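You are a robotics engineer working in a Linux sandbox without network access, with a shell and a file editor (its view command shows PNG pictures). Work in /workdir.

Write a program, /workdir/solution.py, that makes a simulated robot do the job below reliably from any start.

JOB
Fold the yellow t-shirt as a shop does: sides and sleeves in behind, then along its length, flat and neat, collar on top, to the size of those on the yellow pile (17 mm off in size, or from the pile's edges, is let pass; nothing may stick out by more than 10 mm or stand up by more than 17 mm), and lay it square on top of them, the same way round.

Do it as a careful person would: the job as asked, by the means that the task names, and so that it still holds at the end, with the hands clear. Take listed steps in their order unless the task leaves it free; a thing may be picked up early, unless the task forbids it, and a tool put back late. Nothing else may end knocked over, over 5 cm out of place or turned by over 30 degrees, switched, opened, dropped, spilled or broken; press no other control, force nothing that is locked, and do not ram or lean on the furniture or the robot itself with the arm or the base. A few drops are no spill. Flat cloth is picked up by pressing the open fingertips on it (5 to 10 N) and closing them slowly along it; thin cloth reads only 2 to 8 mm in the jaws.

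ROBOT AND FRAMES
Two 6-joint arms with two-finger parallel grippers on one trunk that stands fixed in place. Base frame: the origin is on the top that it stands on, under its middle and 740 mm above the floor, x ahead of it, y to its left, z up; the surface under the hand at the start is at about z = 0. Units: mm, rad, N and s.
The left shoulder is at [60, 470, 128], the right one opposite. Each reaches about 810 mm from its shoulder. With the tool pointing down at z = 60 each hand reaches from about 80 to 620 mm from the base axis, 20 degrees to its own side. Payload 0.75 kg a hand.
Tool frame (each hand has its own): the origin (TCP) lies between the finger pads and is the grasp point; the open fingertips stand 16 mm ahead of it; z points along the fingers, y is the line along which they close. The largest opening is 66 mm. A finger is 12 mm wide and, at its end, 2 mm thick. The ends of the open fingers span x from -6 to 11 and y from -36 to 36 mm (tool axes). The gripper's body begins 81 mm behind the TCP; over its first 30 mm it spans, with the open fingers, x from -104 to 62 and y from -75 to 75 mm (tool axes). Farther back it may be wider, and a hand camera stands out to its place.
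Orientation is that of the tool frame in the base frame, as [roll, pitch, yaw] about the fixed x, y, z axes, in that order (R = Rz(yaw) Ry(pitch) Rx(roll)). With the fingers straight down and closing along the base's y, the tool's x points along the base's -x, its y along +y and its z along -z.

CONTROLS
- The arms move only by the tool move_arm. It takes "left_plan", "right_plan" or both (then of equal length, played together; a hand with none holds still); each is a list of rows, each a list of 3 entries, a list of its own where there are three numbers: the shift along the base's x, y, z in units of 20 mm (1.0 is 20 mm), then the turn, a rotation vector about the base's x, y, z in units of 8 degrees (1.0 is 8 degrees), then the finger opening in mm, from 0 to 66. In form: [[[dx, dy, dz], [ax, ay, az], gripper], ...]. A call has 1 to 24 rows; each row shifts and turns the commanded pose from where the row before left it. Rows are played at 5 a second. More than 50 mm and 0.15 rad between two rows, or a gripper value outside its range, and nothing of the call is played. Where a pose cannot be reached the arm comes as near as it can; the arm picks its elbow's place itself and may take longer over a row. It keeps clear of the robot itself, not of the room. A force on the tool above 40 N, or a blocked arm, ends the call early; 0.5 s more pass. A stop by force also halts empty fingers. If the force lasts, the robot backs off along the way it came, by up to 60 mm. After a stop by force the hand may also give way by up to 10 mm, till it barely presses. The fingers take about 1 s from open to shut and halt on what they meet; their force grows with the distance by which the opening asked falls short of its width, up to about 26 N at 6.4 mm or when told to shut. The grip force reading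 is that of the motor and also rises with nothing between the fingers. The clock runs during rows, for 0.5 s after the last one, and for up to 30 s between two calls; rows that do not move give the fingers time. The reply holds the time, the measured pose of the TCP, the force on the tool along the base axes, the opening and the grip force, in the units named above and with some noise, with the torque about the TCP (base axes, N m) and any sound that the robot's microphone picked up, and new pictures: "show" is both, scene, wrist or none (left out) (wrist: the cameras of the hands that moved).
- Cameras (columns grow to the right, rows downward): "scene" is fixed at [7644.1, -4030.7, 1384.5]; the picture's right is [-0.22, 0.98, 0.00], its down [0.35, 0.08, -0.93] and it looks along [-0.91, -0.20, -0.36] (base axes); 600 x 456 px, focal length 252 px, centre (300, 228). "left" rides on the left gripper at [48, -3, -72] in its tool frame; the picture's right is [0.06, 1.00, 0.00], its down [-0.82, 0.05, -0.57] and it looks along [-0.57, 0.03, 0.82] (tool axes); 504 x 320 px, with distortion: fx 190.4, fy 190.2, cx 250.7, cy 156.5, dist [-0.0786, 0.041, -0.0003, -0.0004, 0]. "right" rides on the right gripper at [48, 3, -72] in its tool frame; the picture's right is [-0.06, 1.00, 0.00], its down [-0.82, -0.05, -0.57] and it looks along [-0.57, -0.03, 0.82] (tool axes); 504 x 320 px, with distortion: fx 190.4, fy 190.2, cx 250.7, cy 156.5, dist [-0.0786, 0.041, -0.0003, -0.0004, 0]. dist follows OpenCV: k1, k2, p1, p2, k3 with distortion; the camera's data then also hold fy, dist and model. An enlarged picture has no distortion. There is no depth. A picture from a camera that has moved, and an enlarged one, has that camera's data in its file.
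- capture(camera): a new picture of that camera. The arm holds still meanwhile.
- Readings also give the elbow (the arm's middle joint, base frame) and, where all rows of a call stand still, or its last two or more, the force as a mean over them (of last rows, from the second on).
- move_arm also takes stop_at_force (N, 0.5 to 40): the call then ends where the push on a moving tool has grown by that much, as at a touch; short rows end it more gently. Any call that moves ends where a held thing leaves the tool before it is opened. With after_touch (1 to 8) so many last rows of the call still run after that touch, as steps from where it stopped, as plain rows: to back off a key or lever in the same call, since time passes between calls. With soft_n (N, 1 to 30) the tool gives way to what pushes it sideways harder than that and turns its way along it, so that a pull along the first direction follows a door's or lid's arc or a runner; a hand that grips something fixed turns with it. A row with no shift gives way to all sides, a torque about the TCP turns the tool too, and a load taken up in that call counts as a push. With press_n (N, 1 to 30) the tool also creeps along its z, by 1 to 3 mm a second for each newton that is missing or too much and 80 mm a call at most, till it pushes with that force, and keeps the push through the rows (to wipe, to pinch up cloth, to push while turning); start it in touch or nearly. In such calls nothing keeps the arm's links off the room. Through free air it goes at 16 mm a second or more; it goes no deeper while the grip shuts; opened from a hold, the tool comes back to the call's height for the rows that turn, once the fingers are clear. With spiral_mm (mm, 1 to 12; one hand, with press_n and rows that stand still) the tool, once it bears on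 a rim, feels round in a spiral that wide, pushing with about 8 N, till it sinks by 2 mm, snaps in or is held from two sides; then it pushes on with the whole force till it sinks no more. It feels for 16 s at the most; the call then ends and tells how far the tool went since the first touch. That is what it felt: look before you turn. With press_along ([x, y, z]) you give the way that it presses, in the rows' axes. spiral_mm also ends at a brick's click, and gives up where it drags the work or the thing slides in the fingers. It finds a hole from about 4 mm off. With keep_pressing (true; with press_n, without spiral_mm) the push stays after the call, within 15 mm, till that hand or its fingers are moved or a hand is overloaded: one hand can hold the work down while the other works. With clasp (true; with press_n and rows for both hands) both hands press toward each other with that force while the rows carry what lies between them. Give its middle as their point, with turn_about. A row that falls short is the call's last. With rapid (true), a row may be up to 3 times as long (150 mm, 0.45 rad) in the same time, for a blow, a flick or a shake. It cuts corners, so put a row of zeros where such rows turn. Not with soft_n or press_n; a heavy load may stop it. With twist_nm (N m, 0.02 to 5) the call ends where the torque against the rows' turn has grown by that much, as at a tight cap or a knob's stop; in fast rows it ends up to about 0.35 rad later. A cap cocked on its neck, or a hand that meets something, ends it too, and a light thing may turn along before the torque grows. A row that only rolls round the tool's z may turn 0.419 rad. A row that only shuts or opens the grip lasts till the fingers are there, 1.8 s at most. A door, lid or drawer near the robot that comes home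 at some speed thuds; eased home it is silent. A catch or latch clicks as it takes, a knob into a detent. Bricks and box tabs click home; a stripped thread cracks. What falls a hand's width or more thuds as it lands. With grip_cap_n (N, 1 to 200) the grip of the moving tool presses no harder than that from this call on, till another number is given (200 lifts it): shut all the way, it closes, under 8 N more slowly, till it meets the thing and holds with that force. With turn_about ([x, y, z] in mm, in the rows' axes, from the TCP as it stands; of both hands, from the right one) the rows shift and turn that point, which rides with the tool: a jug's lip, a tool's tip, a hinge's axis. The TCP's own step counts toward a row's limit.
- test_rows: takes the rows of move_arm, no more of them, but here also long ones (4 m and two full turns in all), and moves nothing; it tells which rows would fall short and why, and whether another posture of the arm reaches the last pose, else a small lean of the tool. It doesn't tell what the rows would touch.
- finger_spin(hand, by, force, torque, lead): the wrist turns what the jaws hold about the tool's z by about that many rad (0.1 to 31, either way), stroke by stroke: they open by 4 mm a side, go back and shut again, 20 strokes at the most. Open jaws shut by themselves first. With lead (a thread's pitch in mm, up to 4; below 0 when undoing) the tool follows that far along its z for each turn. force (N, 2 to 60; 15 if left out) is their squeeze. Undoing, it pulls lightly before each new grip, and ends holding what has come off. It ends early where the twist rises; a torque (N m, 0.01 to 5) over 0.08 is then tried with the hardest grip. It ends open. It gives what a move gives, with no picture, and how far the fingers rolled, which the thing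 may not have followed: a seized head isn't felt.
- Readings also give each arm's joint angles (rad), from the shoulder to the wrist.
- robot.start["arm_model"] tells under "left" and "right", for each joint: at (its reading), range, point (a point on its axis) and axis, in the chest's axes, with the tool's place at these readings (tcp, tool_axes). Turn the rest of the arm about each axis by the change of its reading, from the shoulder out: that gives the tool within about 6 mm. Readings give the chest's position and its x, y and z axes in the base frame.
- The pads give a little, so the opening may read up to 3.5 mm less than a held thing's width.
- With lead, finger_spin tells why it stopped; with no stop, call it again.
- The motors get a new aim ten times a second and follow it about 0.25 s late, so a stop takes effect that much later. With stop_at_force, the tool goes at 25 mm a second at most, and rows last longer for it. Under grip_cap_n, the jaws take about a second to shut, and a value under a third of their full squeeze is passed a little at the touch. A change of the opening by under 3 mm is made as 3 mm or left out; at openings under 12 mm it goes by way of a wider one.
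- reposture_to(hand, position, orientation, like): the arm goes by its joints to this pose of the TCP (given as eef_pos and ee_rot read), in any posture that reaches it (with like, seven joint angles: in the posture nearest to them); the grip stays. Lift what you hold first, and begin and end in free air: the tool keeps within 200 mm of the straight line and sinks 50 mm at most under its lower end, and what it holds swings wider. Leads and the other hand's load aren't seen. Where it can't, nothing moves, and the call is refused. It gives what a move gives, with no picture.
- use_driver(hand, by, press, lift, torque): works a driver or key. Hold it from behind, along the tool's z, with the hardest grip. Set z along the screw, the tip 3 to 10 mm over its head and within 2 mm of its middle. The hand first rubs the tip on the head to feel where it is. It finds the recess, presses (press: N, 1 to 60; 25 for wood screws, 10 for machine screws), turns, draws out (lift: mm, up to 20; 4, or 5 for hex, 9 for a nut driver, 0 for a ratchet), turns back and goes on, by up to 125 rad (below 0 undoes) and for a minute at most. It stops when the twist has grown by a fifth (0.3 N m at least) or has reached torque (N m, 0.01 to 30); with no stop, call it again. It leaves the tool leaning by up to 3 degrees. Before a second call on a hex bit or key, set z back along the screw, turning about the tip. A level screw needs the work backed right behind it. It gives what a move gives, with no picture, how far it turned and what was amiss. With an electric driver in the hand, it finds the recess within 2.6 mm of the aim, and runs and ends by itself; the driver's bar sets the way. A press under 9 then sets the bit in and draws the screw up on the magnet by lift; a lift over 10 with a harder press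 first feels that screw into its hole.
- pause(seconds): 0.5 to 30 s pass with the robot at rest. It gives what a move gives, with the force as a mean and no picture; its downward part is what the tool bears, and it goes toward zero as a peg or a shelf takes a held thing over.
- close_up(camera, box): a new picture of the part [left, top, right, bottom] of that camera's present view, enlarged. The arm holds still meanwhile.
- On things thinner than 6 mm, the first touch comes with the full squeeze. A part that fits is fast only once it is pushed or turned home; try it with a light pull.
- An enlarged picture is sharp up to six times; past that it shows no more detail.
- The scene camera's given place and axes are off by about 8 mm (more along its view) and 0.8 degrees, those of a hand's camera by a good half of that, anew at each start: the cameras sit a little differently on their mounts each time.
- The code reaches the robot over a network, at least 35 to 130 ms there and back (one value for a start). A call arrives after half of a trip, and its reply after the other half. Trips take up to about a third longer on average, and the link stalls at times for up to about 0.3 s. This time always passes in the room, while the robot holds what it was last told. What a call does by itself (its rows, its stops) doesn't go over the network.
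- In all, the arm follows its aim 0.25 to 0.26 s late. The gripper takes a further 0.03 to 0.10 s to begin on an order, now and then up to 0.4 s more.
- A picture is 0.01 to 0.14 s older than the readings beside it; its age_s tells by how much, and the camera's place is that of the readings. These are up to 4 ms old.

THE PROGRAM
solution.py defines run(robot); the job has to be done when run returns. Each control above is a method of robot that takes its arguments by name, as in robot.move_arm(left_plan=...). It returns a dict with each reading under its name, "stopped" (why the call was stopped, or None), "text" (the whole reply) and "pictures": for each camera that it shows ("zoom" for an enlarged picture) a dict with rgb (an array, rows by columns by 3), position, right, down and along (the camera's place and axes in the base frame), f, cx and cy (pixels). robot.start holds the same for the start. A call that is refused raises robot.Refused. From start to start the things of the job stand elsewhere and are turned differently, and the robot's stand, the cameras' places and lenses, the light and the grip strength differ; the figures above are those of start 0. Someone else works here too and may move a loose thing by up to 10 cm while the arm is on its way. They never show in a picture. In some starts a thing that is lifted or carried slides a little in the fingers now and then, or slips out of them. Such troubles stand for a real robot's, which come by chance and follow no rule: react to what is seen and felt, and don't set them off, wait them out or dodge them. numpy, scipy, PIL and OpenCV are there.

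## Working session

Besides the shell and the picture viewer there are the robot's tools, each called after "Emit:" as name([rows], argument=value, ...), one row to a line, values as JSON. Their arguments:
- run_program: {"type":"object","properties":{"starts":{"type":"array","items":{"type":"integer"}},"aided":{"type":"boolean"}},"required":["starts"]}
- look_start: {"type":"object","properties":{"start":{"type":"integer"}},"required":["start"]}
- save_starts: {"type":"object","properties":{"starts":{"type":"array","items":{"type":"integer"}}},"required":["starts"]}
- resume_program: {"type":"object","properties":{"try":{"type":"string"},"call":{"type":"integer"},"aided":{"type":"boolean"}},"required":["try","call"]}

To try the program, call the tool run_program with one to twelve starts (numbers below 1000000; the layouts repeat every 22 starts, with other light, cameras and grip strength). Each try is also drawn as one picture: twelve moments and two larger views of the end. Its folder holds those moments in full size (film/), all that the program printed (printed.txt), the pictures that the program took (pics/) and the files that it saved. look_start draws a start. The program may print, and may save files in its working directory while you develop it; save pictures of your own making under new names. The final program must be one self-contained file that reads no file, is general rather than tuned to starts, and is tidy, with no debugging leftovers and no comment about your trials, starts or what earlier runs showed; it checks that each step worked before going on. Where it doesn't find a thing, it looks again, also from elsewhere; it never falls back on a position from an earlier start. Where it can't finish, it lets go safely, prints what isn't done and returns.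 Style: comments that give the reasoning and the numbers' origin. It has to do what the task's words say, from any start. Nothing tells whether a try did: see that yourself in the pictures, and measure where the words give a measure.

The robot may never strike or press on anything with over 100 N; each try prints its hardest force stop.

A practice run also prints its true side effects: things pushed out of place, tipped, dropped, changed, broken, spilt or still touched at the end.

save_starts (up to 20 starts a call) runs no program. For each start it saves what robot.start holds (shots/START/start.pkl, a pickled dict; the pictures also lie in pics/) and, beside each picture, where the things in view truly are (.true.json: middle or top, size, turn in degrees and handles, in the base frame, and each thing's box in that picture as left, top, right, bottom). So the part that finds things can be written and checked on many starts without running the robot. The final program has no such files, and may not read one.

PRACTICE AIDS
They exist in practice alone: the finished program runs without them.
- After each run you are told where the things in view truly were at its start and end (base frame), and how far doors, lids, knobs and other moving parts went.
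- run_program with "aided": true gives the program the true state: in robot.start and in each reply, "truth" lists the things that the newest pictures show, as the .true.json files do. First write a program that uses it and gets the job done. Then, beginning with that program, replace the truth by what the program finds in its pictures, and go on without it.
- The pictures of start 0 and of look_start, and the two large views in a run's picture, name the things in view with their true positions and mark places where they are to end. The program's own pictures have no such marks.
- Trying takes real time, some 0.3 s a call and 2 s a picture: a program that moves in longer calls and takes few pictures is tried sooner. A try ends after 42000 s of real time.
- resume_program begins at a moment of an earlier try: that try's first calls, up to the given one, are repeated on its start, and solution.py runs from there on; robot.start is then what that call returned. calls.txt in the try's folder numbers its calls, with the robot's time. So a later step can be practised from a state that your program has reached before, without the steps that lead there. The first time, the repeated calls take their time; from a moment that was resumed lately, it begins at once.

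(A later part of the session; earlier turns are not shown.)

```bash
cd /workdir/dev && ls && wc -l p*.py x.py && cat build.sh dryall.sh && cat fk.py && tail -5 /tmp/dry/out1.txt
```

```text
build.sh
dryall.sh
e11.py
e12.py
e13.py
e14.py
ed.py
fake.py
fitk.py
fk.py
k13.py
keys.py
lib2.py
mkres.py
mkset.py
mont.py
off.py
old
p0_dev.py
p1_core.py
p2_see.py
p3_shape.py
p4_table.py
p5_hands.py
p6_spread.py
p7_fold.py
p8_stack.py
piles.json
res.py
sfm.py
states.py
t13.py
t14.py
t15.py
t16.py
t17.py
t18.py
t19.py
t20.py
t21.py
t22.py
t23.py
t24.py
t25.py
t26.py
t27.py
t30.py
t31.py
t32.py
t33.py
t34.py
t35.py
t40.py
t41.py
t42.py
t43.py
t44.py
t45.py
t46.py
t47.py
t48.py
t49.py
t50.py
t51.py
t52.py
t53.py
t54.py
t6.py
var.py
x.py
xr.py
    53 p0_dev.py
   631 p1_core.py
   183 p2_see.py
   124 p3_shape.py
   216 p4_table.py
   268 p5_hands.py
   274 p6_spread.py
   213 p7_fold.py
   212 p8_stack.py
    31 x.py
  2205 total
#!/bin/bash
cd /workdir/dev; cat p0_dev.py p[1-8]_*.py "$@" > ../solution.py; python3 -m py_compile ../solution.py; rm -rf ../__pycache__
#!/bin/bash
cd /workdir/dev; export OMP_NUM_THREADS=1 OPENBLAS_NUM_THREADS=1
echo "$@" | tr ' ' '\n' | xargs -P2 -I{} sh -c 'python3 fk.py x.py {} > /tmp/dry/out{}.txt 2>&1'
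for s in "$@"; do echo "--- $(tail -1 /tmp/dry/out$s.txt | cut -c1-150)  FAKE: $(grep FAKE /tmp/dry/out$s.txt | awk '{print $2,$3,$NF}' | sed 's/\[array.*,//' | sort | uniq -c | tr -s ' ' | tr '\n' ';' | cut -c1-200)"
awk '/^=====/{st=$2" "$NF} /^TIGHT|TROUBLE|NO CLEAR/{print "   ",st,substr($0,1,80)} /===== fetch/{print "    fetch"}' /tmp/dry/$s/log.txt | awk '!(/TIGHT/ && $5>8 && $7>4 && $9<30 && $11>-0.05)' | head -6; done
from fake import *
s=int(sys.argv[2]); T=fake_table(s%22); P=Plan((0,0),850,2.)
base=np.where((T.plan.read(T.margin,P.xy)>-5)[...,None],200,np.array([120,100,90])).astype(np.uint8)
def poly(m,pts,c): cv2.fillPoly(m,[((np.array(pts)-P.origin)/P.cell)[:,::-1].round().astype(np.int32)],c)
def rect(F,u0,u1,v): return F.world([(u0,-v),(u1,-v),(u1,v),(u0,v)])
Y=(230,190,70)
top=np.zeros(P.shape+(3,),np.uint8); poly(top,rect(T.pile,-110,104,90),Y); poly(top,rect(T.pile,-15,15,65),(110,90,120)); poly(top,rect(T.pile,-65,-42,65),(110,90,120))
def show(R,F,what):
    m=base.copy(); h=np.vstack([HALF_YOKE,[(48,150),(95,222),(170,185),(165,153),(430,153)]])
    if what=='heap':
        a=np.linspace(0,6.28,30); poly(m,F.world(np.c_[120*np.cos(a),85*np.sin(a)]),Y)
    else: poly(m,{'flat':F.world(np.vstack([h,h[::-1]*[1,-1]])),'strip':rect(F,0,430,91),'packet':rect(F,0,226,93)}[what],Y)
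    R.tex=(P,m); R.top=top
Fake.show=show
H={0:-12,1:-46,2:1,3:-26,4:9,5:-19,6:-38,7:-53,8:-50,9:8,10:-19,11:-8,12:-57,13:0,14:6,15:-34,16:-26,17:148,18:-10,19:-47,20:-38,21:-52}
os.makedirs(f'/tmp/dry/{s}',exist_ok=True);os.chdir(f'/tmp/dry/{s}')
exec(compile(open('/workdir/dev/'+sys.argv[1]).read(),'x','exec'),off.__dict__)
R=Fake(s); R.show(Frame(PL[str(s%22)][3:],rad(H[s%22]-22)),'heap'); t=time.time(); off.run(R); print(s,'sim time',round(R.t),'cpu',round(time.time()-t))
The shirt is not folded and on the pile: the cameras show too little to calibrate the arms by.
1 sim time 44 cpu 18
```

```bash
cd /workdir/dev && cat p0_dev.py p1_core.py
```

```text
import pickle, time
V = {}; _LOG = []; _T0 = time.time(); _OUT = []
def NOTE(*a):
    import numpy as np
    with np.printoptions(suppress=True, linewidth=200, precision=2):
        _OUT.append(" ".join(str(x) for x in a))
def TRACE(arms, control, arguments, reply):
    import numpy as np
    r = arms.reading
    _LOG.append((control, {k: v for k, v in arguments.items()}, {k: v for k, v in reply.items() if k != "pictures"}))
    if control in ("capture", "close_up"): return
    s = f"#{len(_LOG)} t={r['time_s']} wall={time.time()-_T0:.0f} " + ",".join(k for k in arguments if "plan" not in k)
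    for h in ("left", "right"):
        if h + "_plan" in arguments:
            s += f" |{h[0]} n={len(arguments[h+'_plan'])} {arms.tip(h).round(1)} e={(arms.read_pose(h)[0]-forward(h,arms.goal[h])[0]).round(0)} w={r[h+'_width']} Fz={r[h+'_wrist_force'][2]}"
    if reply.get("stopped"): s += " STOPPED " + str(reply["stopped"])[:70]
    s += "".join(" SHORT " + str(v) for k, v in reply.items() if "out of reach" in k)
    NOTE(s)
_KEEP = {}
def KEEP(name, x): _KEEP[name] = PACK(x)
def MORE(name, x): _KEEP.setdefault(name, []).append(PACK(x))
def SHOW(name, rgb):
    import cv2, numpy as np
    cv2.imwrite(f"v_{name}.jpg", np.ascontiguousarray(np.clip(rgb, 0, 255).astype(np.uint8)[..., ::-1]), [1, 93])
def PACK(x):
    if isinstance(x, (list, tuple)): return [PACK(y) for y in x]
    if isinstance(x, dict): return {k: PACK(v) for k, v in x.items()}
    if type(x).__name__ == "View": return {"__view__": {**x.__dict__, "unhidden": None, "layers": None, "rgb": cv2.imencode(".jpg", x.rgb[..., ::-1], [1, 97, cv2.IMWRITE_JPEG_SAMPLING_FACTOR, cv2.IMWRITE_JPEG_SAMPLING_FACTOR_444])[1]}}
    return x
def DUMP():
    open("log.txt", "w").write("\n".join(_OUT) + "\n")
    pickle.dump((_LOG, PACK(_KEEP)), open("log.pkl", "wb"))
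def TRUTH(arms, name="yellow t-shirt"):
    for c, a, r in _LOG[::-1]:
        t = [x for x in r.get("truth") or [] if x["name"] == name]
        if t: return max(t, key=lambda x: x["centre"][2])
def CHECK(arms, paths):
    import numpy as np
    n = len(next(iter(paths.values())))
    J = [{h: paths[h][i] if h in paths else arms.joints(h) for h in HANDS} for i in range(n)]
    g = min(arm_gap(j) for j in J); p = min(pole_gap(h, j[h]) for j in J for h in paths); t = max(arms.intrusion(h, j[h]) for j in J for h in paths)
    m = min(min((j[h] - Q_MIN).min(), (Q_MAX - j[h]).min()) for j in J for h in paths)
    if g < 15 or p < 8 or t > 5 or m < -.03: NOTE(f"TIGHT arms {g:.0f} pole {p:.0f} intrusion {t:.0f} joints {m:.2f}", *[f"{i}/{n}{h[0]}{fingertips(h, j[h]).round()}p{pole_gap(h, j[h]):.0f}i{arms.intrusion(h, j[h]):.0f}" for i, j in enumerate(J) for h in paths if pole_gap(h, j[h]) < 8 or arms.intrusion(h, j[h]) > 15][:8])
def PEEK(arms, hands, what):
    if V.get("peek"): [MORE("peek", [what, len(_LOG), arms.view(h, (126, 90, 378, 250))]) for h in hands]
def FAKE(table, frame, what):
    if type(table.arms.robot).__name__ == "Fake": table.arms.robot.show(frame, what)
_STAGE = ["start"]
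def STAGE(name): _STAGE[0] = name; NOTE("=====", name, "call", len(_LOG))
def SEEN(arms, views, shape, z):
    t = TRUTH(arms)
    MORE("seen", dict(stage=_STAGE[0], call=len(_LOG), views=list(views), z=z, T=t, outline=shape.outline[::3]))
    NOTE("seen", len(_KEEP["seen"]) - 1, _STAGE[0], "area", round(shape.area), "centre", shape.centre, *(["open", t["lies_open"], "top", t["top_z"], t["own_corners"], t["neck"]] if t else []))
import contextlib
import itertools
import math
import re

import cv2
import numpy as np
from scipy import ndimage, optimize
from scipy.spatial.transform import Rotation

# ---------------------------------------------------------------------------
# Kinematics.  Lengths and joint ranges are those of robot.start["arm_model"]:
# an upper arm of 300 mm with a 60 mm crank, a forearm of 300 mm and 200 mm
# from the spherical wrist to the TCP.
# ---------------------------------------------------------------------------
HANDS = ("left", "right")
SHOULDER = {"left": np.array([60., 470., 128.]), "right": np.array([60., -470., 128.])}
UPPER, CRANK, FORE, HAND = 300., 60., 300., 200.
# The joint ranges less a margin.  The elbow is also kept from stretching out, the wrist from its straight,
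# singular place, and the upper arm from leaning back so far that it sweeps lower than 280 mm where no camera looks.
Q_MIN = np.array([-2.98, -0.88, 0.50, -2.9, 0.22, -2.95])
Q_MAX = np.array([2.98, 1.16, 3.00, 2.9, 2.12, 2.95])
WRIST_REACH = 590.   # from the shoulder, with the elbow still bent by 25 degrees
STIFFNESS = np.array([450e3] * 3 + [100e3] * 3)     # N mm for each rad
TIP = 16.        # the fingertips stand this far ahead of the TCP
OPEN = 66.
CAMERA = np.array([48., 0., -72.])    # where it rides on the hand, in the tool's axes
# The outline of the gripper's body where it begins, in the tool's axes.
SHELL = np.array([(x, y, -81.) for x in (-104, -20, 62) for y in (-75, 0, 75)])
# The robot's pole as balls (x, y, z, radius), as the hand cameras show it: a foot, and a tube that leans back by 20 degrees.
POLE = np.array([(0, 0, 20, 56), (0, 0, 70, 50)] + [(26 - 0.364 * z, 0, z, 23) for z in range(120, 860, 20)])
FOOT = 130.      # test_rows shows that the robot keeps each hand this far from the middle of its arm's foot
DRAWN_IN = np.array([-0.55, 1.45, 0., 2.0, 0.])    # all joints but the waist: hand near, high and pointing down
UP = np.array([0., 0., 1.])
rad = math.radians


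class Trouble(Exception):
    """A step could not be done; the message tells which."""


def rot_y(a):
    c, s = math.cos(a), math.sin(a)
    return np.array([[c, 0, s], [0, 1, 0], [-s, 0, c]])


def rot_z(a):
    c, s = math.cos(a), math.sin(a)
    return np.array([[c, -s, 0], [s, c, 0], [0, 0, 1]])


def rot(vector):
    return cv2.Rodrigues(np.asarray(vector, float))[0]


def rot_vector(matrix):
    return Rotation.from_matrix(matrix).as_rotvec()


def unit(v):
    v = np.asarray(v, float)
    return v / (np.linalg.norm(v) + 1e-12)


def wrap(a):
    return (a + math.pi) % (2 * math.pi) - math.pi


def heading(v):
    return math.atan2(v[1], v[0])


def towards(a):
    return np.array([math.cos(a), math.sin(a)])


def at(xy, z):
    return np.array([xy[0], xy[1], z], float)


def bearing(hand, p):
    """The direction from a hand's shoulder to a point."""
    return heading(np.asarray(p)[:2] - SHOULDER[hand][:2])


def tool(yaw, lean=(0., 0.)):
    """Fingers down and closing across `yaw`; then their tips are swung the way of `lean`, by its length."""
    return rot([lean[1], -lean[0], 0.]) @ rot_z(yaw) @ np.diag([-1., 1., -1.])


def make_spot(xy, z, yaw, lean=(0., 0.)):
    """A spot is a place for the fingertips together with the tool's yaw and lean."""
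    return np.array([xy[0], xy[1], z, yaw, lean[0], lean[1]], float)


def shifted(spot, xy=(0., 0.), z=0.):
    return spot + [xy[0], xy[1], z, 0, 0, 0]


def forward(hand, q):
    """TCP, tool axes, elbow and wrist at the six joint angles q."""
    r = rot_z(q[0]) @ rot_y(q[1])
    elbow = SHOULDER[hand] + r @ [CRANK, 0, UPPER]
    r = r @ rot_y(q[2])
    wrist = elbow + FORE * r[:, 2]
    r = r @ rot_z(q[3]) @ rot_y(q[4]) @ rot_z(q[5])
    return wrist + HAND * r[:, 2], r, elbow, wrist


def inverse(hand, p, r):
    """The elbow-up joint angles for a pose; out of reach, the elbow comes out straight."""
    w = np.asarray(p, float) - HAND * r[:, 2] - SHOULDER[hand]
    upper, crank = math.hypot(UPPER, CRANK), math.atan2(CRANK, UPPER)
    c = min(1., max(-1., (w @ w - upper ** 2 - FORE ** 2) / (2 * upper * FORE)))
    bend = math.acos(c)
    q0 = heading(w)
    q1 = math.atan2(math.hypot(w[0], w[1]), w[2]) - math.atan2(FORE * math.sin(bend), upper + FORE * c) - crank
    m = (rot_z(q0) @ rot_y(q1 + bend + crank)).T @ r
    return np.array([q0, q1, bend + crank, math.atan2(m[1, 2], m[0, 2]),
                     math.acos(min(1., max(-1., m[2, 2]))), math.atan2(m[2, 1], -m[2, 0])])


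def overrun(q):
    """How far joint angles lie outside their ranges, in all."""
    return np.abs(q - np.clip(q, Q_MIN, Q_MAX)).sum()


def reachable(hand, p, r):
    return overrun(inverse(hand, p, r)) == 0


def posture(hand, spot):
    """Joint angles for a spot.  Where the reach asks for it, the fingers lean from the shoulder, or towards it."""
    tip, lean, away = spot[:3], spot[4:], towards(bearing(hand, spot))
    for _ in range(25):
        r = tool(spot[3], lean)
        q = inverse(hand, tip - TIP * r[:, 2], r)
        stretch = np.linalg.norm(tip - (HAND + TIP) * r[:, 2] - SHOULDER[hand])
        lack = max((stretch - WRIST_REACH) / (HAND + TIP), q[4] - Q_MAX[4] + 0.01, min(0., q[1] - Q_MIN[1] - 0.01))
        if abs(lack) < 0.002 or abs(lean @ away) > rad(100):
            break
        lean = lean + 1.2 * lack * away
    return q


def angle_between(r0, r1):
    return math.acos(max(-1., min(1., (np.trace(r1 @ r0.T) - 1) / 2)))


def lag(q):
    """How far each joint trails its command, and how far it sags under it.

    Measured on slow moves: the friction band is some tenths of a degree, and at the shoulder
    both it and the sag grow with the arm's overhang.
    """
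    upper, fore = math.sin(q[1] + math.atan2(CRANK, UPPER)), math.sin(q[1] + q[2])
    load = upper + 0.6 * fore + 0.13 * math.sin(q[1] + q[2] + q[4])
    return (np.radians([0.2, 0.45 + 0.5 * abs(load), 0.52, 0.2, 0.27, 0.2]),
            np.radians([0, 1.1 * load - 0.64, 0.33, 0, 0, 0]))


def fingertips(hand, q):
    p, r = forward(hand, q)[:2]
    return p + TIP * r[:, 2]


def give(hand, q):
    """How the fingertips yield to a push, as a matrix in mm for each newton, from the joints' measured stiffness."""
    tip = fingertips(hand, q)
    levers = np.array([fingertips(hand, q + step) - tip for step in np.eye(6) / 1000]) * 1000
    return levers.T / STIFFNESS @ levers


def body(hand, q):
    """The arm as balls (x, y, z, radius): the forearm with its motor, and the gripper's wide body."""
    p, r, elbow, wrist = forward(hand, q)
    balls = [(*centre, size) for centre, size in zip(np.linspace(elbow, wrist, 5), (42, 42, 42, 51, 42))]
    return np.array(balls + [(*(p + r @ c), size) for c, size in (
        ((0, 0, -150), 55), ((0, 40, -100), 45), ((0, -40, -100), 45), ((-70, 0, -105), 42),
        ((45, 0, -85), 28), ((0, 0, -50), 38), ((0, 0, -5), 25))])


def pole_gap(hand, q, side=0):
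    """Room between an arm and the pole, or its own foot; given a side (the sign of x), it may pass only there."""
    balls = body(hand, q)
    apart = balls[:, None, :3] - POLE[:, :3]
    apart[..., 0] *= apart[..., 0] * side >= 0
    return min((np.linalg.norm(apart, axis=2) - balls[:, 3:] - POLE[:, 3]).min(),
               (np.linalg.norm(balls[:, :3] - at(SHOULDER[hand], 0), axis=1) - balls[:, 3]).min() - FOOT)


def arm_gap(joints):
    """Room between the two arms."""
    a, b = (body(hand, joints[hand]) for hand in HANDS)
    return (np.linalg.norm(a[:, None, :3] - b[:, :3], axis=2) - a[:, 3:] - b[:, 3]).min()


def other(hand):
    return HANDS[hand == "left"]


def nearer(point):
    return HANDS[int(point[1] < 0)]


# ---------------------------------------------------------------------------
# The two arms.  Poses given to and got from this class are true ones: the
# joint offsets found by calibrate() are taken into account both ways.
# ---------------------------------------------------------------------------
class Arms:
    def __init__(self, robot):
        self.robot = robot
        self.reading = robot.start
        self.offset = {h: np.zeros(6) for h in HANDS}     # true minus read joint angles
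        self.mount = {h: np.zeros(6) for h in HANDS}      # the camera's turn and shift on its mount
        self.aim = {h: self.read_pose(h) for h in HANDS}  # the commanded pose, as it is read
        self.goal = {h: self.read_joints(h) for h in HANDS}   # where the joints are meant to be, as read
        self.way = {h: np.zeros(6) for h in HANDS}        # the side of its friction band that each joint is on
        self.grip = {h: OPEN for h in HANDS}
        self.skyline = lambda points: np.zeros(len(points))   # heights to keep above, once the table is known
        self.side = 0                                     # the side of the pole on which the work lies
        self.floor = {h: 1. for h in HANDS}               # the height at which each hand has felt the table
        self.spot = {}                                    # the last spot that each hand was sent to
        self.gain = {h: np.ones(3, np.float32) for h in HANDS}    # takes out each camera's colour cast

    def read_pose(self, hand):
        return (np.array(self.reading[hand + "_eef_pos"], float),
                Rotation.from_euler("xyz", self.reading[hand + "_ee_rot"]).as_matrix())

    def read_joints(self, hand):
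        """Joint angles from the tool's pose, which is read finer than they are."""
        q = inverse(hand, *self.read_pose(hand))
        if q[2] < Q_MIN[2] - 0.1:     # near the stretch the pose tells little about the elbow
            q = np.delete(self.reading[hand + "_joint angles"], 2)
            q = q * ([-1, 1, 1, -1, 1, -1] if hand == "left" else 1)
        return q

    def joints(self, hand):
        return self.goal[hand] + self.offset[hand]

    def tip(self, hand):
        """Where the fingertips are measured to be."""
        return fingertips(hand, self.read_joints(hand) + self.offset[hand]) - self.floor[hand] * UP

    def width(self, hand):
        return self.reading[hand + "_width"]

    def call(self, control, **arguments):
        reply = getattr(self.robot, control)(**arguments)
        if "left_eef_pos" in reply:
            self.reading = reply
        TRACE(self, control, arguments, reply)  # DEV
        return reply

    def rows(self, hand, path, openings):
        """The rows for true joint angles, each led by the friction that the joints will meet."""
        here, rows = self.read_joints(hand), []
        for q, opening in zip(path, openings):
            q = self.goal[hand] = q - self.offset[hand]
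            moving = np.abs(q - here) > rad(0.12)
            self.way[hand] = np.where(moving, np.sign(q - here), self.way[hand])
            here = np.where(moving, q, here)
            band, sag = lag(q)
            (p0, r0), (p, r) = self.aim[hand], forward(hand, q + self.way[hand] * band - sag)[:2]
            if opening > 0 and opening != self.grip[hand] and np.linalg.norm(p - p0) < 1.2:
                # A row that only moves the fingers would wait for them, for seconds if they are hindered.
                p = p0 + [0, 0, 1.2 if p0[2] < p[2] else -1.2]
            rows.append([((p - p0) / 20).round(5).tolist(), (rot_vector(r @ r0.T) / rad(8)).round(5).tolist(),
                         float(opening)])
            self.aim[hand], self.grip[hand] = (p, r), float(opening)
        return rows

    def play(self, paths, grips=None, learn=0., again=3, **options):
        """Runs lists of true joint angles, one a row.  Returns False if the arms were stopped short.
< truncated lines 328-422 >
...tour(here), goals] for _ in range(150)))
        for route in routes:
            stands = list(itertools.accumulate(route, lambda a, b: {**a, **b}, initial=here))
            if all(self.clear(leg, stand) for leg, stand in zip(route, stands)):
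                for leg in route[:-1]:
                    self.swing(leg)
                return self.swing(goals, **options)
        NOTE("NO CLEAR ROUTE", here, goals)  # DEV
        raise Trouble("the arms have no clear way")

    def view(self, hand, box=None):
        if box is None:
            return View(self, hand, self.call("capture", camera=hand)["pictures"][hand])
        return View(self, hand, self.call("close_up", camera=hand, box=[int(b) for b in box])["pictures"]["zoom"])


class Move:
    """Straight ways for the fingertips of one or both hands, strung together and then played at once."""

    def __init__(self, arms, hands):
        self.arms = arms
        self.paths, self.grips = {h: [] for h in hands}, {h: [] for h in hands}

    def to(self, spots=None, step=36., grip=None, rows=1):
        """Adds rows of at most `step` mm, over which the opening changes evenly to `grip`."""
        starts, ends = {h: self.arms.spot[h] for h in self.paths}, {}
        for hand, start in starts.items():
            end = ends[hand] = np.array((spots or {}).get(hand, start))
            end[3] = start[3] + wrap(end[3] - start[3])
            turn = angle_between(*(forward(hand, posture(hand, s))[1] for s in (start, end)))
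            rows = max(rows, math.ceil(np.linalg.norm(end[:3] - start[:3]) / step), math.ceil(turn / step * 300))
        for hand, start in starts.items():
            opening = (self.grips[hand] or [self.arms.grip[hand]])[-1]
            self.paths[hand] += [posture(hand, shifted(s, z=self.arms.floor[hand]))
                                 for s in np.linspace(start, ends[hand], rows + 1)[1:]]
            wanted = grip[hand] if isinstance(grip, dict) else opening if grip is None else grip
            self.grips[hand] += list(np.linspace(opening, wanted, rows + 1)[1:])
            self.arms.spot[hand] = ends[hand]
        return self

    def play(self, **options):
        arms = self.arms
        CHECK(arms, self.paths)  # DEV
        if arms.play(self.paths, self.grips, **options):
            return True
        for hand in self.paths:
            # Stopped on the way: go on from where the hand is.
            r = forward(hand, arms.joints(hand))[1]
            lean = unit(r[:2, 2]) * math.acos(max(-1., min(1., -r[2, 2])))
            tip = arms.tip(hand)
            arms.spot[hand] = make_spot(tip, tip[2], heading((tool(0, lean).T @ r)[:2, 0] * [1, -1]), lean)
        return False


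class View:
    """A hand camera's picture, with the joint angles that it was taken at."""

    def __init__(self, arms, hand, picture):
        self.hand, self.rgb = hand, np.asarray(picture["rgb"])
        self.offset, self.mount = arms.offset[hand], arms.mount[hand]    # shared: calibrate() fills them in
        self.joints = arms.read_joints(hand)
        self.fellow = arms.joints(other(hand))
        self.gain, self.unhidden, self.layers = arms.gain[hand], None, None
        self.k = np.array([[picture["f"], 0, picture["cx"] - .5],
                           [0, picture.get("fy", picture["f"]), picture["cy"] - .5], [0, 0, 1]])
        self.dist = np.array(picture.get("dist", np.zeros(5)), float)
        p, r = arms.read_pose(hand)
        axes = Rotation.from_matrix(np.array([picture[a] for a in ("right", "down", "along")]).T).as_matrix()
        self.seat = r.T @ (np.array(picture["position"]) - p), r.T @ axes

    def camera(self, errors=None):
        """The camera's true place and axes."""
        offset, mount = (self.offset, self.mount) if errors is None else (errors[:6], errors[6:])
        p, r = forward(self.hand, self.joints + offset)[:2]
        return p + r @ (self.seat[0] + 1000 * mount[3:]), r @ rot(mount[:3]) @ self.seat[1]

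    def rays(self, pixels):
        """Unit rays in the camera's axes."""
        n = cv2.undistortPointsIter(np.asarray(pixels, float).reshape(-1, 1, 2), self.k, self.dist,
                                    None, None, (3, 20, 1e-6))[:, 0]
        n = np.c_[n, np.ones(len(n))]
        return n / np.linalg.norm(n, axis=1, keepdims=True)

    def project(self, points):
        """Pixels of points in the base frame; those behind the camera land outside the picture."""
        c, r = self.camera()
        v = (np.asarray(points, np.float32) - c.astype(np.float32)) @ r.astype(np.float32)
        n = v[..., :2] / np.maximum(v[..., 2:], 1e-3)
        r2 = np.minimum((n * n).sum(-1, keepdims=True), 9)
        n = n * (1 + self.dist[0] * r2 + self.dist[1] * r2 * r2)
        return np.clip(n * np.diag(self.k)[:2] + self.k[:2, 2], -99, 999).astype(np.float32)

    def free(self):
        """The pixels that the hand's own open fingers don't hide."""
        columns, rows = np.meshgrid(np.arange(0, self.rgb.shape[1], 4) + 1.5, np.arange(0, self.rgb.shape[0], 4) + 1.5)
        d = self.rays(np.c_[columns.ravel(), rows.ravel()]) @ (rot(self.mount[:3]) @ self.seat[1]).T
        eye = self.seat[0] + 1000 * self.mount[3:]
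        # Each finger is a wedge: where a ray crosses the planes |y| = const of the finger,
        # it must pass ahead of the tip or beside the finger's flank, which widens backwards.
        hidden = np.zeros(len(d), bool)
        for y in (28, 33, 38, 46, 56, 68):
            t = (np.sign(d[:, 1]) * y - eye[1]) / np.where(np.abs(d[:, 1]) < 1e-6, 1e-6, d[:, 1])
            x, z = eye[0] + t * d[:, 0], eye[2] + t * d[:, 2]
            back = TIP - z
            hidden |= (back > max(-8, 2.2 * (y - 42))) & (x < 14 + 0.16 * back)
        hidden = cv2.resize(hidden.reshape(rows.shape).astype(np.uint8), None, fx=4, fy=4, interpolation=cv2.INTER_NEAREST)
        return hidden[:self.rgb.shape[0], :self.rgb.shape[1]] == 0

    def blot(self, mask, points):
        """Clears the part of a mask that a convex body covers."""
        c, r = self.camera()
        v = (points - c) @ r
        ahead = v[:, 2] > 0.35 * np.linalg.norm(v, axis=1)
        if ahead.sum() > 2:
            v = v[ahead, :2] / v[ahead, 2:]
            r2 = (v * v).sum(1, keepdims=True)
            pixels = v * (1 + self.dist[0] * r2 + self.dist[1] * r2 * r2) * np.diag(self.k)[:2] + self.k[:2, 2]
            cv2.fillConvexPoly(mask, cv2.convexHull(pixels.round().astype(np.int32)), 0)

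    def usable(self, bodies=()):
        """A weight for each pixel: 0 where the robot or one of the convex bodies is in the way, 1 well clear."""
        if self.unhidden is None:
            self.unhidden = self.free().astype(np.uint8)
            ball = np.array([unit(d) for d in itertools.product((-1, 0, 1), repeat=3)])
            for *centre, radius in [*body(other(self.hand), self.fellow), *POLE]:
                self.blot(self.unhidden, centre + ball * (radius + 12))
        mask = self.unhidden.copy()
        for points in bodies:
            self.blot(mask, points)
        mask = cv2.copyMakeBorder(mask, 1, 1, 1, 1, cv2.BORDER_CONSTANT)
        return np.minimum(cv2.distanceTransform(mask, cv2.DIST_L2, 3)[1:-1, 1:-1] / 12, 1)


# ---------------------------------------------------------------------------
# Calibration.  The readings come from the motors, and each joint truly stands
# up to a few degrees from its reading.  These offsets and the cameras' seats
# are found by a bundle adjustment over pictures of the room.
# ---------------------------------------------------------------------------
def find_tracks(views):
    """Lists of (view, unit ray) for room features that several views show."""
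    sift = cv2.SIFT_create(nfeatures=1500, contrastThreshold=0.01)
    rays, codes = [], []
    for view in views:
        grey = cv2.resize(cv2.cvtColor(view.rgb, cv2.COLOR_RGB2GRAY), None, fx=2, fy=2, interpolation=cv2.INTER_CUBIC)
        points, code = sift.detectAndCompute(grey, cv2.resize(view.free().astype(np.uint8), None, fx=2, fy=2))
        if len(points) < 2:
            points, code = [cv2.KeyPoint(0, 0, 1)] * 2, np.ones((2, 128), np.float32)
        # Back to the small picture's pixels; SIFT's own doubling adds a quarter of a large one.
        rays.append(view.rays(np.array([p.pt for p in points]) / 2 - 0.375))
        codes.append(np.sqrt(code / (code.sum(1, keepdims=True) + 1e-6)))
    cameras = [view.camera() for view in views]
    parent = {}

    def root(key):
        while parent.setdefault(key, key) != key:
            key = parent[key]
        return key

    for i, (ci, ri) in enumerate(cameras):
        for j, (cj, rj) in enumerate(cameras[:i]):
            # The uncalibrated poses are good to some 8 degrees, which already rules out most pairings.
            gap = np.abs((rays[i] @ ri.T) @ np.cross(unit(ci - cj), rays[j] @ rj.T).T)
            cost = np.where(gap < 0.15, 2 - 2 * codes[i] @ codes[j].T, 2)
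            best = cost.argmin(1)
            two = np.partition(cost, 1, axis=1)
            a = np.flatnonzero((two[:, 0] < 0.6 * two[:, 1]) & (two[:, 0] < 0.3))
            if len(a) < 12:
                continue
            b = best[a]
            _, good = cv2.findEssentialMat(rays[i][a, :2] / rays[i][a, 2:], rays[j][b, :2] / rays[j][b, 2:],
                                           np.eye(3), cv2.RANSAC, 0.99, 0.004)
            if good is not None and good.sum() >= 10:
                for x, y in zip(a[good[:, 0] > 0], b[good[:, 0] > 0]):
                    parent[root((i, x))] = root((j, y))
    groups = {}
    for key in list(parent):
        groups.setdefault(root(key), []).append(key)
    return [[(i, rays[i][x]) for i, x in group] for group in groups.values()
            if len({i for i, _ in group}) == len(group) >= 3]


def calibrate(arms, views):
    """Sets the arms' offsets.  Returns how many sightings agree with them, for each hand."""
    tracks = find_tracks(views)
    if len(tracks) < 30:
        return dict.fromkeys(HANDS, 0)
    seen_by = np.array([i for t in tracks for i, _ in t])
    seen = np.array([ray for t in tracks for _, ray in t])
    point = np.repeat(np.arange(len(tracks)), [len(t) for t in tracks])
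    side = np.array([HANDS.index(v.hand) for v in views])[seen_by]
    # A point is a direction from its first view and an inverse distance, so far walls do no harm.
    first = [views[t[0][0]].camera() for t in tracks]
    anchor = np.array([c for c, _ in first])
    ahead = np.array([r @ t[0][1] for (_, r), t in zip(first, tracks)])
    across = np.cross(ahead, [.3, .2, .9])
    across /= np.linalg.norm(across, axis=1, keepdims=True)
    third = np.cross(ahead, across)

    def place(errors):
        cameras = [v.camera(errors[HANDS.index(v.hand)]) for v in views]
        return np.array([c for c, _ in cameras])[seen_by], np.array([r for _, r in cameras])[seen_by]

    def misses(cameras, points):
        d = (ahead + points[:, :1] * across + points[:, 1:2] * third)[point]
        d = np.einsum("nji,nj->ni", cameras[1], d + points[point, 2:] * (anchor[point] - cameras[0]) / 1000)
        return (d / np.linalg.norm(d, axis=1, keepdims=True) - seen) * views[0].k[0, 0]

    # Expected sizes (rad, m): joints near the hand are off the most; the mount by 0.5 degrees and 4 mm.
    spread = np.r_[np.radians([1.2, .4, .4, 2.5, 2.5, 2.5]), [rad(.4)] * 3, [.004] * 3]
    prior = np.tile((0.5 / spread) ** 2, 2)
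    errors, points = np.zeros((2, 12)), np.tile([0, 0, .7], (len(tracks), 1))
    for sweep in range(26):
        cameras = place(errors)
        miss = misses(cameras, points)
        size = np.linalg.norm(miss, axis=1)
        weight = 1 / (1 + (size / max(.4, 20 * .75 ** sweep)) ** 2)
        by_arm = np.zeros((len(miss), 3, 24))
        for k, e in enumerate(np.eye(12) * 1e-6):
            by_arm[np.arange(len(miss)), :, 12 * side + k] = (misses(place(errors + e), points) - miss) / 1e-6
        by_point = np.stack([(misses(cameras, points + e) - miss) / 1e-6 for e in np.eye(3) * 1e-6], 2)
        weighed = (by_point * weight[:, None, None]).transpose(0, 2, 1)
        starts = np.flatnonzero(np.diff(point, prepend=-1))
        own = np.linalg.inv(np.add.reduceat(weighed @ by_point, starts) + .3 * np.eye(3))
        mixed = np.add.reduceat(weighed @ by_arm, starts)
        pull = np.add.reduceat(weighed @ miss[:, :, None], starts)
        flat = by_arm.reshape(-1, 24)
        flat_weighed = flat * np.repeat(weight, 3)[:, None]
        normal = flat_weighed.T @ flat - mixed.reshape(-1, 24).T @ (own @ mixed).reshape(-1, 24) + np.diag(prior)
        slope = flat_weighed.T @ miss.ravel() - mixed.reshape(-1, 24).T @ (own @ pull).ravel() + prior * errors.ravel()
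        change = -np.linalg.solve(normal, slope) * (sweep > 1)
        errors += change.reshape(2, 12)
        points -= (own @ (pull + mixed @ change[:, None]))[:, :, 0]
        points[:, 2] = np.clip(points[:, 2], .02, 15)
    for k, hand in enumerate(HANDS):
        arms.offset[hand][:], arms.mount[hand][:] = errors[k, :6], errors[k, 6:]
    NOTE("cal", np.degrees(errors[:, :9]).round(2), (errors[:, 9:] * 1000).round(1), "sd", np.degrees(.3 * np.sqrt(np.diag(np.linalg.inv(normal)))).reshape(2, 12)[:, :6].round(2), "n", len(size), np.median(size))  # DEV
    return {hand: int(((size < 1) & (side == k)).sum()) for k, hand in enumerate(HANDS)}


# The survey, for the left hand (the right one's is its mirror image): TCP, heading and lean of the
# fingers, and the turn about them, in degrees.  In the first five the hand is near the middle, so both
# cameras get to see the same things from the same place, which ties the two waists together.
SURVEY = [((330, 60, 330), 0, 50, 0), ((340, 10, 300), -25, 35, 20), ((360, 40, 260), 25, 35, -15),
          ((320, 60, 250), 0, 15, 0), ((400, 60, 360), 0, 70, 0), ((370, 200, 340), -10, 55, 35),
          ((360, 340, 330), -20, 62, -30), ((300, 380, 400), -50, 45, 0), ((230, 330, 260), -70, 48, -35),
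          ((250, 320, 230), -45, 25, 45), ((340, 330, 230), -5, 45, 0), ((350, 190, 300), -30, 45, -25)]


def survey(arms):
    """Takes both hands through the survey, half a round apart, and calibrates the arms.  Returns the pictures."""
    views = []
    for mirror in (1, -1):      # a second round, if one is needed, has the hands turned the other way
        for k in range(len(SURVEY)):
            goals = {}
            for hand, sign, shift in (("left", 1, 6), ("right", -1, 11)):
                p, yaw, lean, spin = SURVEY[(k + shift) % len(SURVEY)]
                r = tool(sign * rad(yaw), rad(lean) * towards(sign * rad(yaw))) @ rot_z(mirror * sign * rad(spin))
                goals[hand] = inverse(hand, np.multiply(p, [1, sign, 1]), r)
            arms.swing(goals, rest=2)
            views += [arms.view(hand) for hand in HANDS]
        if min(calibrate(arms, views).values()) > 100:
            return views
    raise Trouble("the cameras show too little to calibrate the arms by")
```

```bash
cd /workdir/dev && sed -n 270,375p p1_core.py; cat fake.py; cat x.py
```

```text
            self.aim[hand], self.grip[hand] = (p, r), float(opening)
        return rows

    def play(self, paths, grips=None, learn=0., again=3, **options):
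        """Runs lists of true joint angles, one a row.  Returns False if the arms were stopped short.

        What is left of the error afterwards is put down, by the share `learn`, to the command being
        elsewhere than thought; so `learn` must be 0 where the hand is meant to press on something.
        """
        count = max(len(p) for p in paths.values())
        grips = {h: np.broadcast_to((grips or {}).get(h, self.grip[h]), count) for h in paths}
        rows, parts = {}, np.ones(count)
        for hand, path in paths.items():
            q = np.array([self.joints(hand), *path])
            rows[hand] = self.rows(hand, path, grips[hand])
            # A row is cut up if it is too long, or if it raises a stretched arm so fast that this reads as a push.
            parts = np.max([parts, -np.diff(q[:, 1]) / np.where(q[:-1, 2] < 1, 0.12, 0.5),
                            [max(np.linalg.norm(r[0]) / 7.2, np.linalg.norm(r[1]) / 3.1) for r in rows[hand]]], axis=0)
        rows = {h: [[[x / n for x in shift], [x / n for x in turn], opening]
                    for (shift, turn, opening), n in zip(plan, map(math.ceil, parts)) for _ in range(n)]
                for h, plan in rows.items()}
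        for first in range(0, int(np.ceil(parts).sum()), 24):
            plans = {h: plan[first:first + 24] for h, plan in rows.items()}
            rapid = any(np.linalg.norm(row[0]) > 2.48 or np.linalg.norm(row[1]) > 1.06   # a plain row's limits
                        for plan in plans.values() for row in plan)
            reply = self.call("move_arm", **{h + "_plan": plans[h] for h in plans}, **options,
                              **({"rapid": True} if rapid else {}))
            why = reply["stopped"] or "".join(reply[key] for key in reply if "out of reach" in key)
            if why:
                for hand in paths:
                    self.aim[hand], self.goal[hand] = self.read_pose(hand), self.read_joints(hand)
                # High in the air it is the joints' friction that has read as a push; one layer may slip from the
                # jaws while the others stay; and a row that falls short can be left out.  None is a reason to give up.
                harmless = ("force" in why and all(self.intrusion(h, self.joints(h), 100) == 0 for h in paths)
                            or "left the tool" in why and holding(self, paths) or not reply["stopped"])
                row = re.search(r"row (\d+)", why)
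                if not (harmless and again and row):
                    return False
                done = min(np.searchsorted(np.cumsum(np.ceil(parts)), first + int(row[1]) + (not reply["stopped"])), count - 1)
                return self.play({h: p[done:] for h, p in paths.items()}, {h: g[done:] for h, g in grips.items()},
                                 learn, again - 1, **options)
        for hand in paths:
            (p, r), (p1, r1) = forward(hand, self.goal[hand])[:2], self.read_pose(hand)
            self.aim[hand] = (self.aim[hand][0] + learn * np.clip(p1 - p, -15, 15),
                              rot(learn * rot_vector(r1 @ r.T)) @ self.aim[hand][1])
        return True

    def clear(self, goals, starts=None):
        """Whether a swing to these joint angles keeps off the pole, the other arm and what lies on the table."""
        starts = starts or {h: self.joints(h) for h in HANDS}
        ends = {**starts, **goals}
        # The way may be as tight as its ends are, but no tighter.
        floor = {h: min(forward(h, starts[h])[0][2], forward(h, ends[h])[0][2], 190) - 12 for h in goals}
        pole = {h: min(pole_gap(h, starts[h]), pole_gap(h, ends[h]), 30) - 4 for h in goals}
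        apart = max(min(arm_gap(starts), arm_gap(ends), 70) - 4, 10)
        for t in np.linspace(0, 1, 16)[1:]:
            joints = {h: starts[h] + t * (ends[h] - starts[h]) for h in HANDS}
            if arm_gap(joints) < apart or any(pole_gap(h, joints[h]) < pole[h] or self.intrusion(h, joints[h]) > 25
                                              or forward(h, joints[h])[0][2] < floor[h] for h in goals):
                return False
        return True

    def intrusion(self, hand, q, headroom=0.):
        """How deep the gripper's body, the wrist or the forearm would dip into what stands about.

        If headroom is asked for, the fingertips count too.
        """
        p, r, elbow, wrist = forward(hand, q)
        points = np.vstack([p + SHELL @ r.T, wrist - 50 * UP, (wrist + elbow) / 2 - 50 * UP]
                           + ([p + TIP * r[:, 2]] if headroom else []))
        return max(0., (self.skyline(points) + headroom - points[:, 2]).max())

    def swing(self, goals, rest=0, **options):
        """Goes to true joint angles along a straight line in joint space, in rapid rows of even length."""
        curves = {h: np.linspace(self.joints(h), q, 24) for h, q in goals.items()}
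        spans = []
        for hand, curve in curves.items():
            poses = [forward(hand, q)[:2] for q in curve]
            spans.append([max(np.linalg.norm(b[0] - a[0]) / 100, angle_between(a[1], b[1]) / 0.33)
                          for a, b in zip(poses, poses[1:])])
        done = np.r_[0, np.cumsum(np.max(spans, axis=0) + 1e-9)]
        marks = np.r_[np.linspace(0, done[-1], math.ceil(done[-1]) + 1)[1:], [done[-1]] * rest]
        return self.play({h: np.stack([np.interp(marks, done, joint) for joint in c.T], 1)
                          for h, c in curves.items()}, **options)

    def travel(self, goals, **options):
        """A swing, if need be by way of other postures; drawn in, an arm can turn freely about its waist."""
        here = {h: self.joints(h) for h in HANDS}
        free = [h for h in HANDS if h in goals or self.grip[h] > 0]     # a hand that holds cloth stays put
        drawn = {h: np.r_[here[h][0], DRAWN_IN] for h in free}
        turned = {h: np.r_[goals.get(h, here[h])[0], DRAWN_IN] for h in free}
        dice = np.random.default_rng(0)

        def detour(start):
            return {h: np.clip((start[h] + goals.get(h, drawn[h]) + drawn[h]) / 3 + dice.normal(0, 0.3, 6), Q_MIN, Q_MAX)
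                    for h in free}

        routes = itertools.chain(
            [[goals]], [[{h: goals[h]}, goals] for h in goals], [[{h: drawn[h]}, goals] for h in free],
            [[drawn, goals], [drawn, turned, goals]], ([detour(here), goals] for _ in range(150)))
        for route in routes:
            stands = list(itertools.accumulate(route, lambda a, b: {**a, **b}, initial=here))
            if all(self.clear(leg, stand) for leg, stand in zip(route, stands)):
                for leg in route[:-1]:
                    self.swing(leg)
                return self.swing(goals, **options)
# kinematic stand-in for dry runs: no physics, pictures of a plain table with an optional plan-view texture
from off import *
import off
class Fake:
    class Refused(Exception): pass
    def __init__(s,start=13):
        s.start=pickle.load(open(f'/workdir/shots/{start}/start.pkl','rb')); s.t=0; s.rows=0
        s.start['truth']=json.load(open(f'/workdir/shots/{start}/pics/000_scene.true.json'))['things']
        s.P={h:(np.array(s.start[h+'_eef_pos']),Rotation.from_euler('xyz',s.start[h+'_ee_rot']).as_matrix()) for h in HANDS}
        s.g={h:66. for h in HANDS}; s.seat={}; s.tex=None
        for h in HANDS:
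            p=s.start['pictures'][h]; P,R=s.P[h]
            s.seat[h]=(R.T@(p['position']-P),R.T@np.array([p['right'],p['down'],p['along']]).T)
    def rep(s,**k):
        r=dict(stopped=None,text='',time_s=round(s.t,1),pictures={},truth=s.start['truth'])
        for h in HANDS:
            r[h+'_eef_pos']=s.P[h][0].tolist();r[h+'_ee_rot']=Rotation.from_matrix(s.P[h][1]).as_euler('xyz').tolist()
            r[h+'_width']=max(s.g[h],7 if off._STAGE[0]=='stack' else 4);r[h+'_wrist_force']=[0,0,0];r[h+'_grasp_force']=0
            r[h+'_joint angles']=np.insert(inverse(h,*s.P[h])*([-1,1,1,-1,1,-1] if h=='left' else 1),2,0)
        r.update(k);return r
    def move_arm(s,left_plan=None,right_plan=None,rapid=False,press_n=None,stop_at_force=None,**k):
        pl={h:p for h,p in zip(HANDS,(left_plan,right_plan)) if p}
        n={len(p) for p in pl.values()};assert len(n)==1;n=n.pop();assert 1<=n<=24
        assert not(rapid and press_n)
        for i in range(n):
            for h,p in pl.items():
                d,a,g=p[i];m=3 if rapid else 1
                assert np.linalg.norm(d)*20<=50*m and np.linalg.norm(a)*rad(8)<=.15*m and 0<=g<=66,p[i]
                s.P[h]=(s.P[h][0]+np.array(d)*20,rot(np.array(a)*rad(8))@s.P[h][1]);s.g[h]=g
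                q=inverse(h,*s.P[h])
                if not(np.all(q>Q_MIN-[.07,.06,.2,.1,.2,.1]) and np.all(q<Q_MAX+.07)): print('FAKE unreachable',h,q,s.P[h][0],'call',len(off._LOG)+1)
                if pole_gap(h,q)<0: print('FAKE pole',h,s.P[h][0],'call',len(off._LOG)+1)
            if arm_gap({h:inverse(h,*s.P[h]) for h in HANDS})<0: print('FAKE arms',[s.P[h][0] for h in HANDS],'call',len(off._LOG)+1)
        if press_n:
            for h in pl: p,r=s.P[h]; s.P[h]=(at(p,16*-r[2,2]+2),r)
        s.t+=n*.2+.6;return s.rep()
    def pause(s,seconds): s.t+=seconds;return s.rep()
    def pic(s,h,box=None):
        if h=='scene': return s.start['pictures'][h]
        p=dict(s.start['pictures'][h]);P,R=s.P[h];p['position']=P+R@s.seat[h][0];M=R@s.seat[h][1];p['right'],p['down'],p['along']=M.T
        p['dist']=np.zeros(5);p['fy']=p['f']
        if box: z=504/(box[2]-box[0]);p['f']=p['fy']=p['f']*z;p['cx']=(p['cx']-box[0])*z;p['cy']=(p['cy']-box[1])*z
        p['rgb']=np.full((320,504,3),170,np.uint8)
        if s.tex is not None:
            v,u=np.mgrid[:320,:504];d=np.dstack([(u+.5-p['cx'])/p['f'],(v+.5-p['cy'])/p['f'],np.ones(u.shape)])@M.T
            xy=p['position'][:2]+d[...,:2]*(p['position'][2]/np.maximum(-d[...,2:],1e-3))
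            pl,img=s.tex;ij=((xy-pl.origin)/pl.cell).astype(np.float32)
            p['rgb']=cv2.remap(np.clip(img*.85,0,255).astype(np.uint8),ij[...,1],ij[...,0],cv2.INTER_LINEAR,borderValue=(90,80,70))
            xy=p['position'][:2]+d[...,:2]*((p['position'][2]-58)/np.maximum(-d[...,2:],1e-3));ij=((xy-pl.origin)/pl.cell).astype(np.float32)
            t=cv2.remap((s.top*.85).astype(np.uint8),ij[...,1],ij[...,0],cv2.INTER_NEAREST);p['rgb']=np.where(t.any(2,keepdims=True),t,p['rgb'])
        return p
    def capture(s,camera): return s.rep(pictures={camera:s.pic(camera)})
    def close_up(s,camera,box): return s.rep(pictures={'zoom':s.pic(camera,box)})
def dry(exp,start=13,tex=None):
    os.makedirs('/tmp/dry',exist_ok=True);os.chdir('/tmp/dry')
    exec(compile(open('/workdir/dev/'+exp).read(),exp,'exec'),off.__dict__)
    F=Fake(start);F.tex=tex;off.run(F);print('sim time',F.t)
if __name__=='__main__': dry(sys.argv[1],int(sys.argv[2]) if len(sys.argv)>2 else 13)
PILES = [[167.0, -211.0, 31.0], [197.0, -209.0, -19.0], [255.0, -171.0, 8.0], [175.0, -168.0, -8.0], [222.0, -191.0, 23.0], [197.0, -212.0, -34.0], [203.0, -176.0, -13.0], [226.0, -151.0, -9.0], [239.0, -199.0, -36.0], [125.0, -231.0, -7.0], [201.0, -210.0, -6.0], [165.0, -272.0, -12.0], [84.0, -222.0, 8.0], [229.0, -265.0, -28.0], [127.0, -186.0, 18.0], [40.0, -208.0, 24.0], [253.0, -103.0, -13.0], [38.0, 229.0, -170.0], [251.0, -228.0, 29.0], [123.0, -232.0, 3.0], [252.0, -115.0, -33.0], [-15.0, -245.0, 14.0]]
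def PICK(pile):
    n = int(np.argmin([np.linalg.norm(pile.origin - p[:2]) + 150 * abs(wrap(pile.angle - rad(p[2]))) for p in PILES]))
    V.update(VARIANTS.get(n, {})); NOTE("layout", n, "variant", V)
def FAIL(what):
    if V.get("fail") == what: del V["fail"]; raise Trouble("as a test")
def LAID(table, views):
    A = table.arms; t = TRUTH(A); p = TRUTH(A, "folded yellow t-shirt"); p = p if p and p["centre"][2] > 45 else _KEEP.get("bare_T")
    k = sum(x.startswith("lie") and "_" not in x for x in _KEEP)
    for name in (f"lie{k}", "final"): KEEP(name, views); KEEP(name + "_T", t)
    KEEP("pile_T", p)
    if t and p:
        F = Frame(p["centre"][:2], rad(p["yaw"] + 90))
        NOTE("laid", "top", t["top_z"], "local", F.local(np.array(t["corners"])).round().tolist(), "own", F.local(np.array(t["own_corners"])).round().tolist(), "neck", F.local(np.array(t["neck"])).round())
def UPSET(table, shirt, yoke):
    how = V.pop("upset", None); arms = table.arms
    if not how: return shirt, yoke
    frame = table.work_place(); NOTE("TROUBLE upset", how)
    hold = holds(arms, shirt, frame, 1, 0)[0]
    if how == "rope": seize(arms, hold.points["right"], 0, frame.angle); trail(arms, frame)
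    else: hold.end = -1; hold.within_reach(); hang_and_lay(table, frame, hold)
    if how == "reverse":
        shirt = table.find_shirt(frame.shirt_spots(), 5)
        for k in range(2):
            inner = shirt.plan.xy[shirt.depth > 17]; local = Frame((0, 0), frame.angle - math.pi / 2).local(inner)
            hold = Hold(arms, frame, {h: inner[np.argmax(local @ (1, 0.8 * s))] for h, s in sides_of(frame).items()}, 1, frame.angle - math.pi / 2)
            if hold.within_reach(): hang_and_lay(table, frame, hold)
            if k == 0: shirt = table.find_shirt(frame.shirt_spots(), 5)
    NOTE("TROUBLE upset done")
    return spread(table, table.find_shirt(frame.shirt_spots(), 5))
VARIANTS = {1: dict(upset="reverse"), 8: dict(upset="rope"), 3: dict(fail="packet"), 10: dict(fail="pile"), 2: dict(off=(0, -8, -7)), 4: dict(off=(18, 0, 0))}
```

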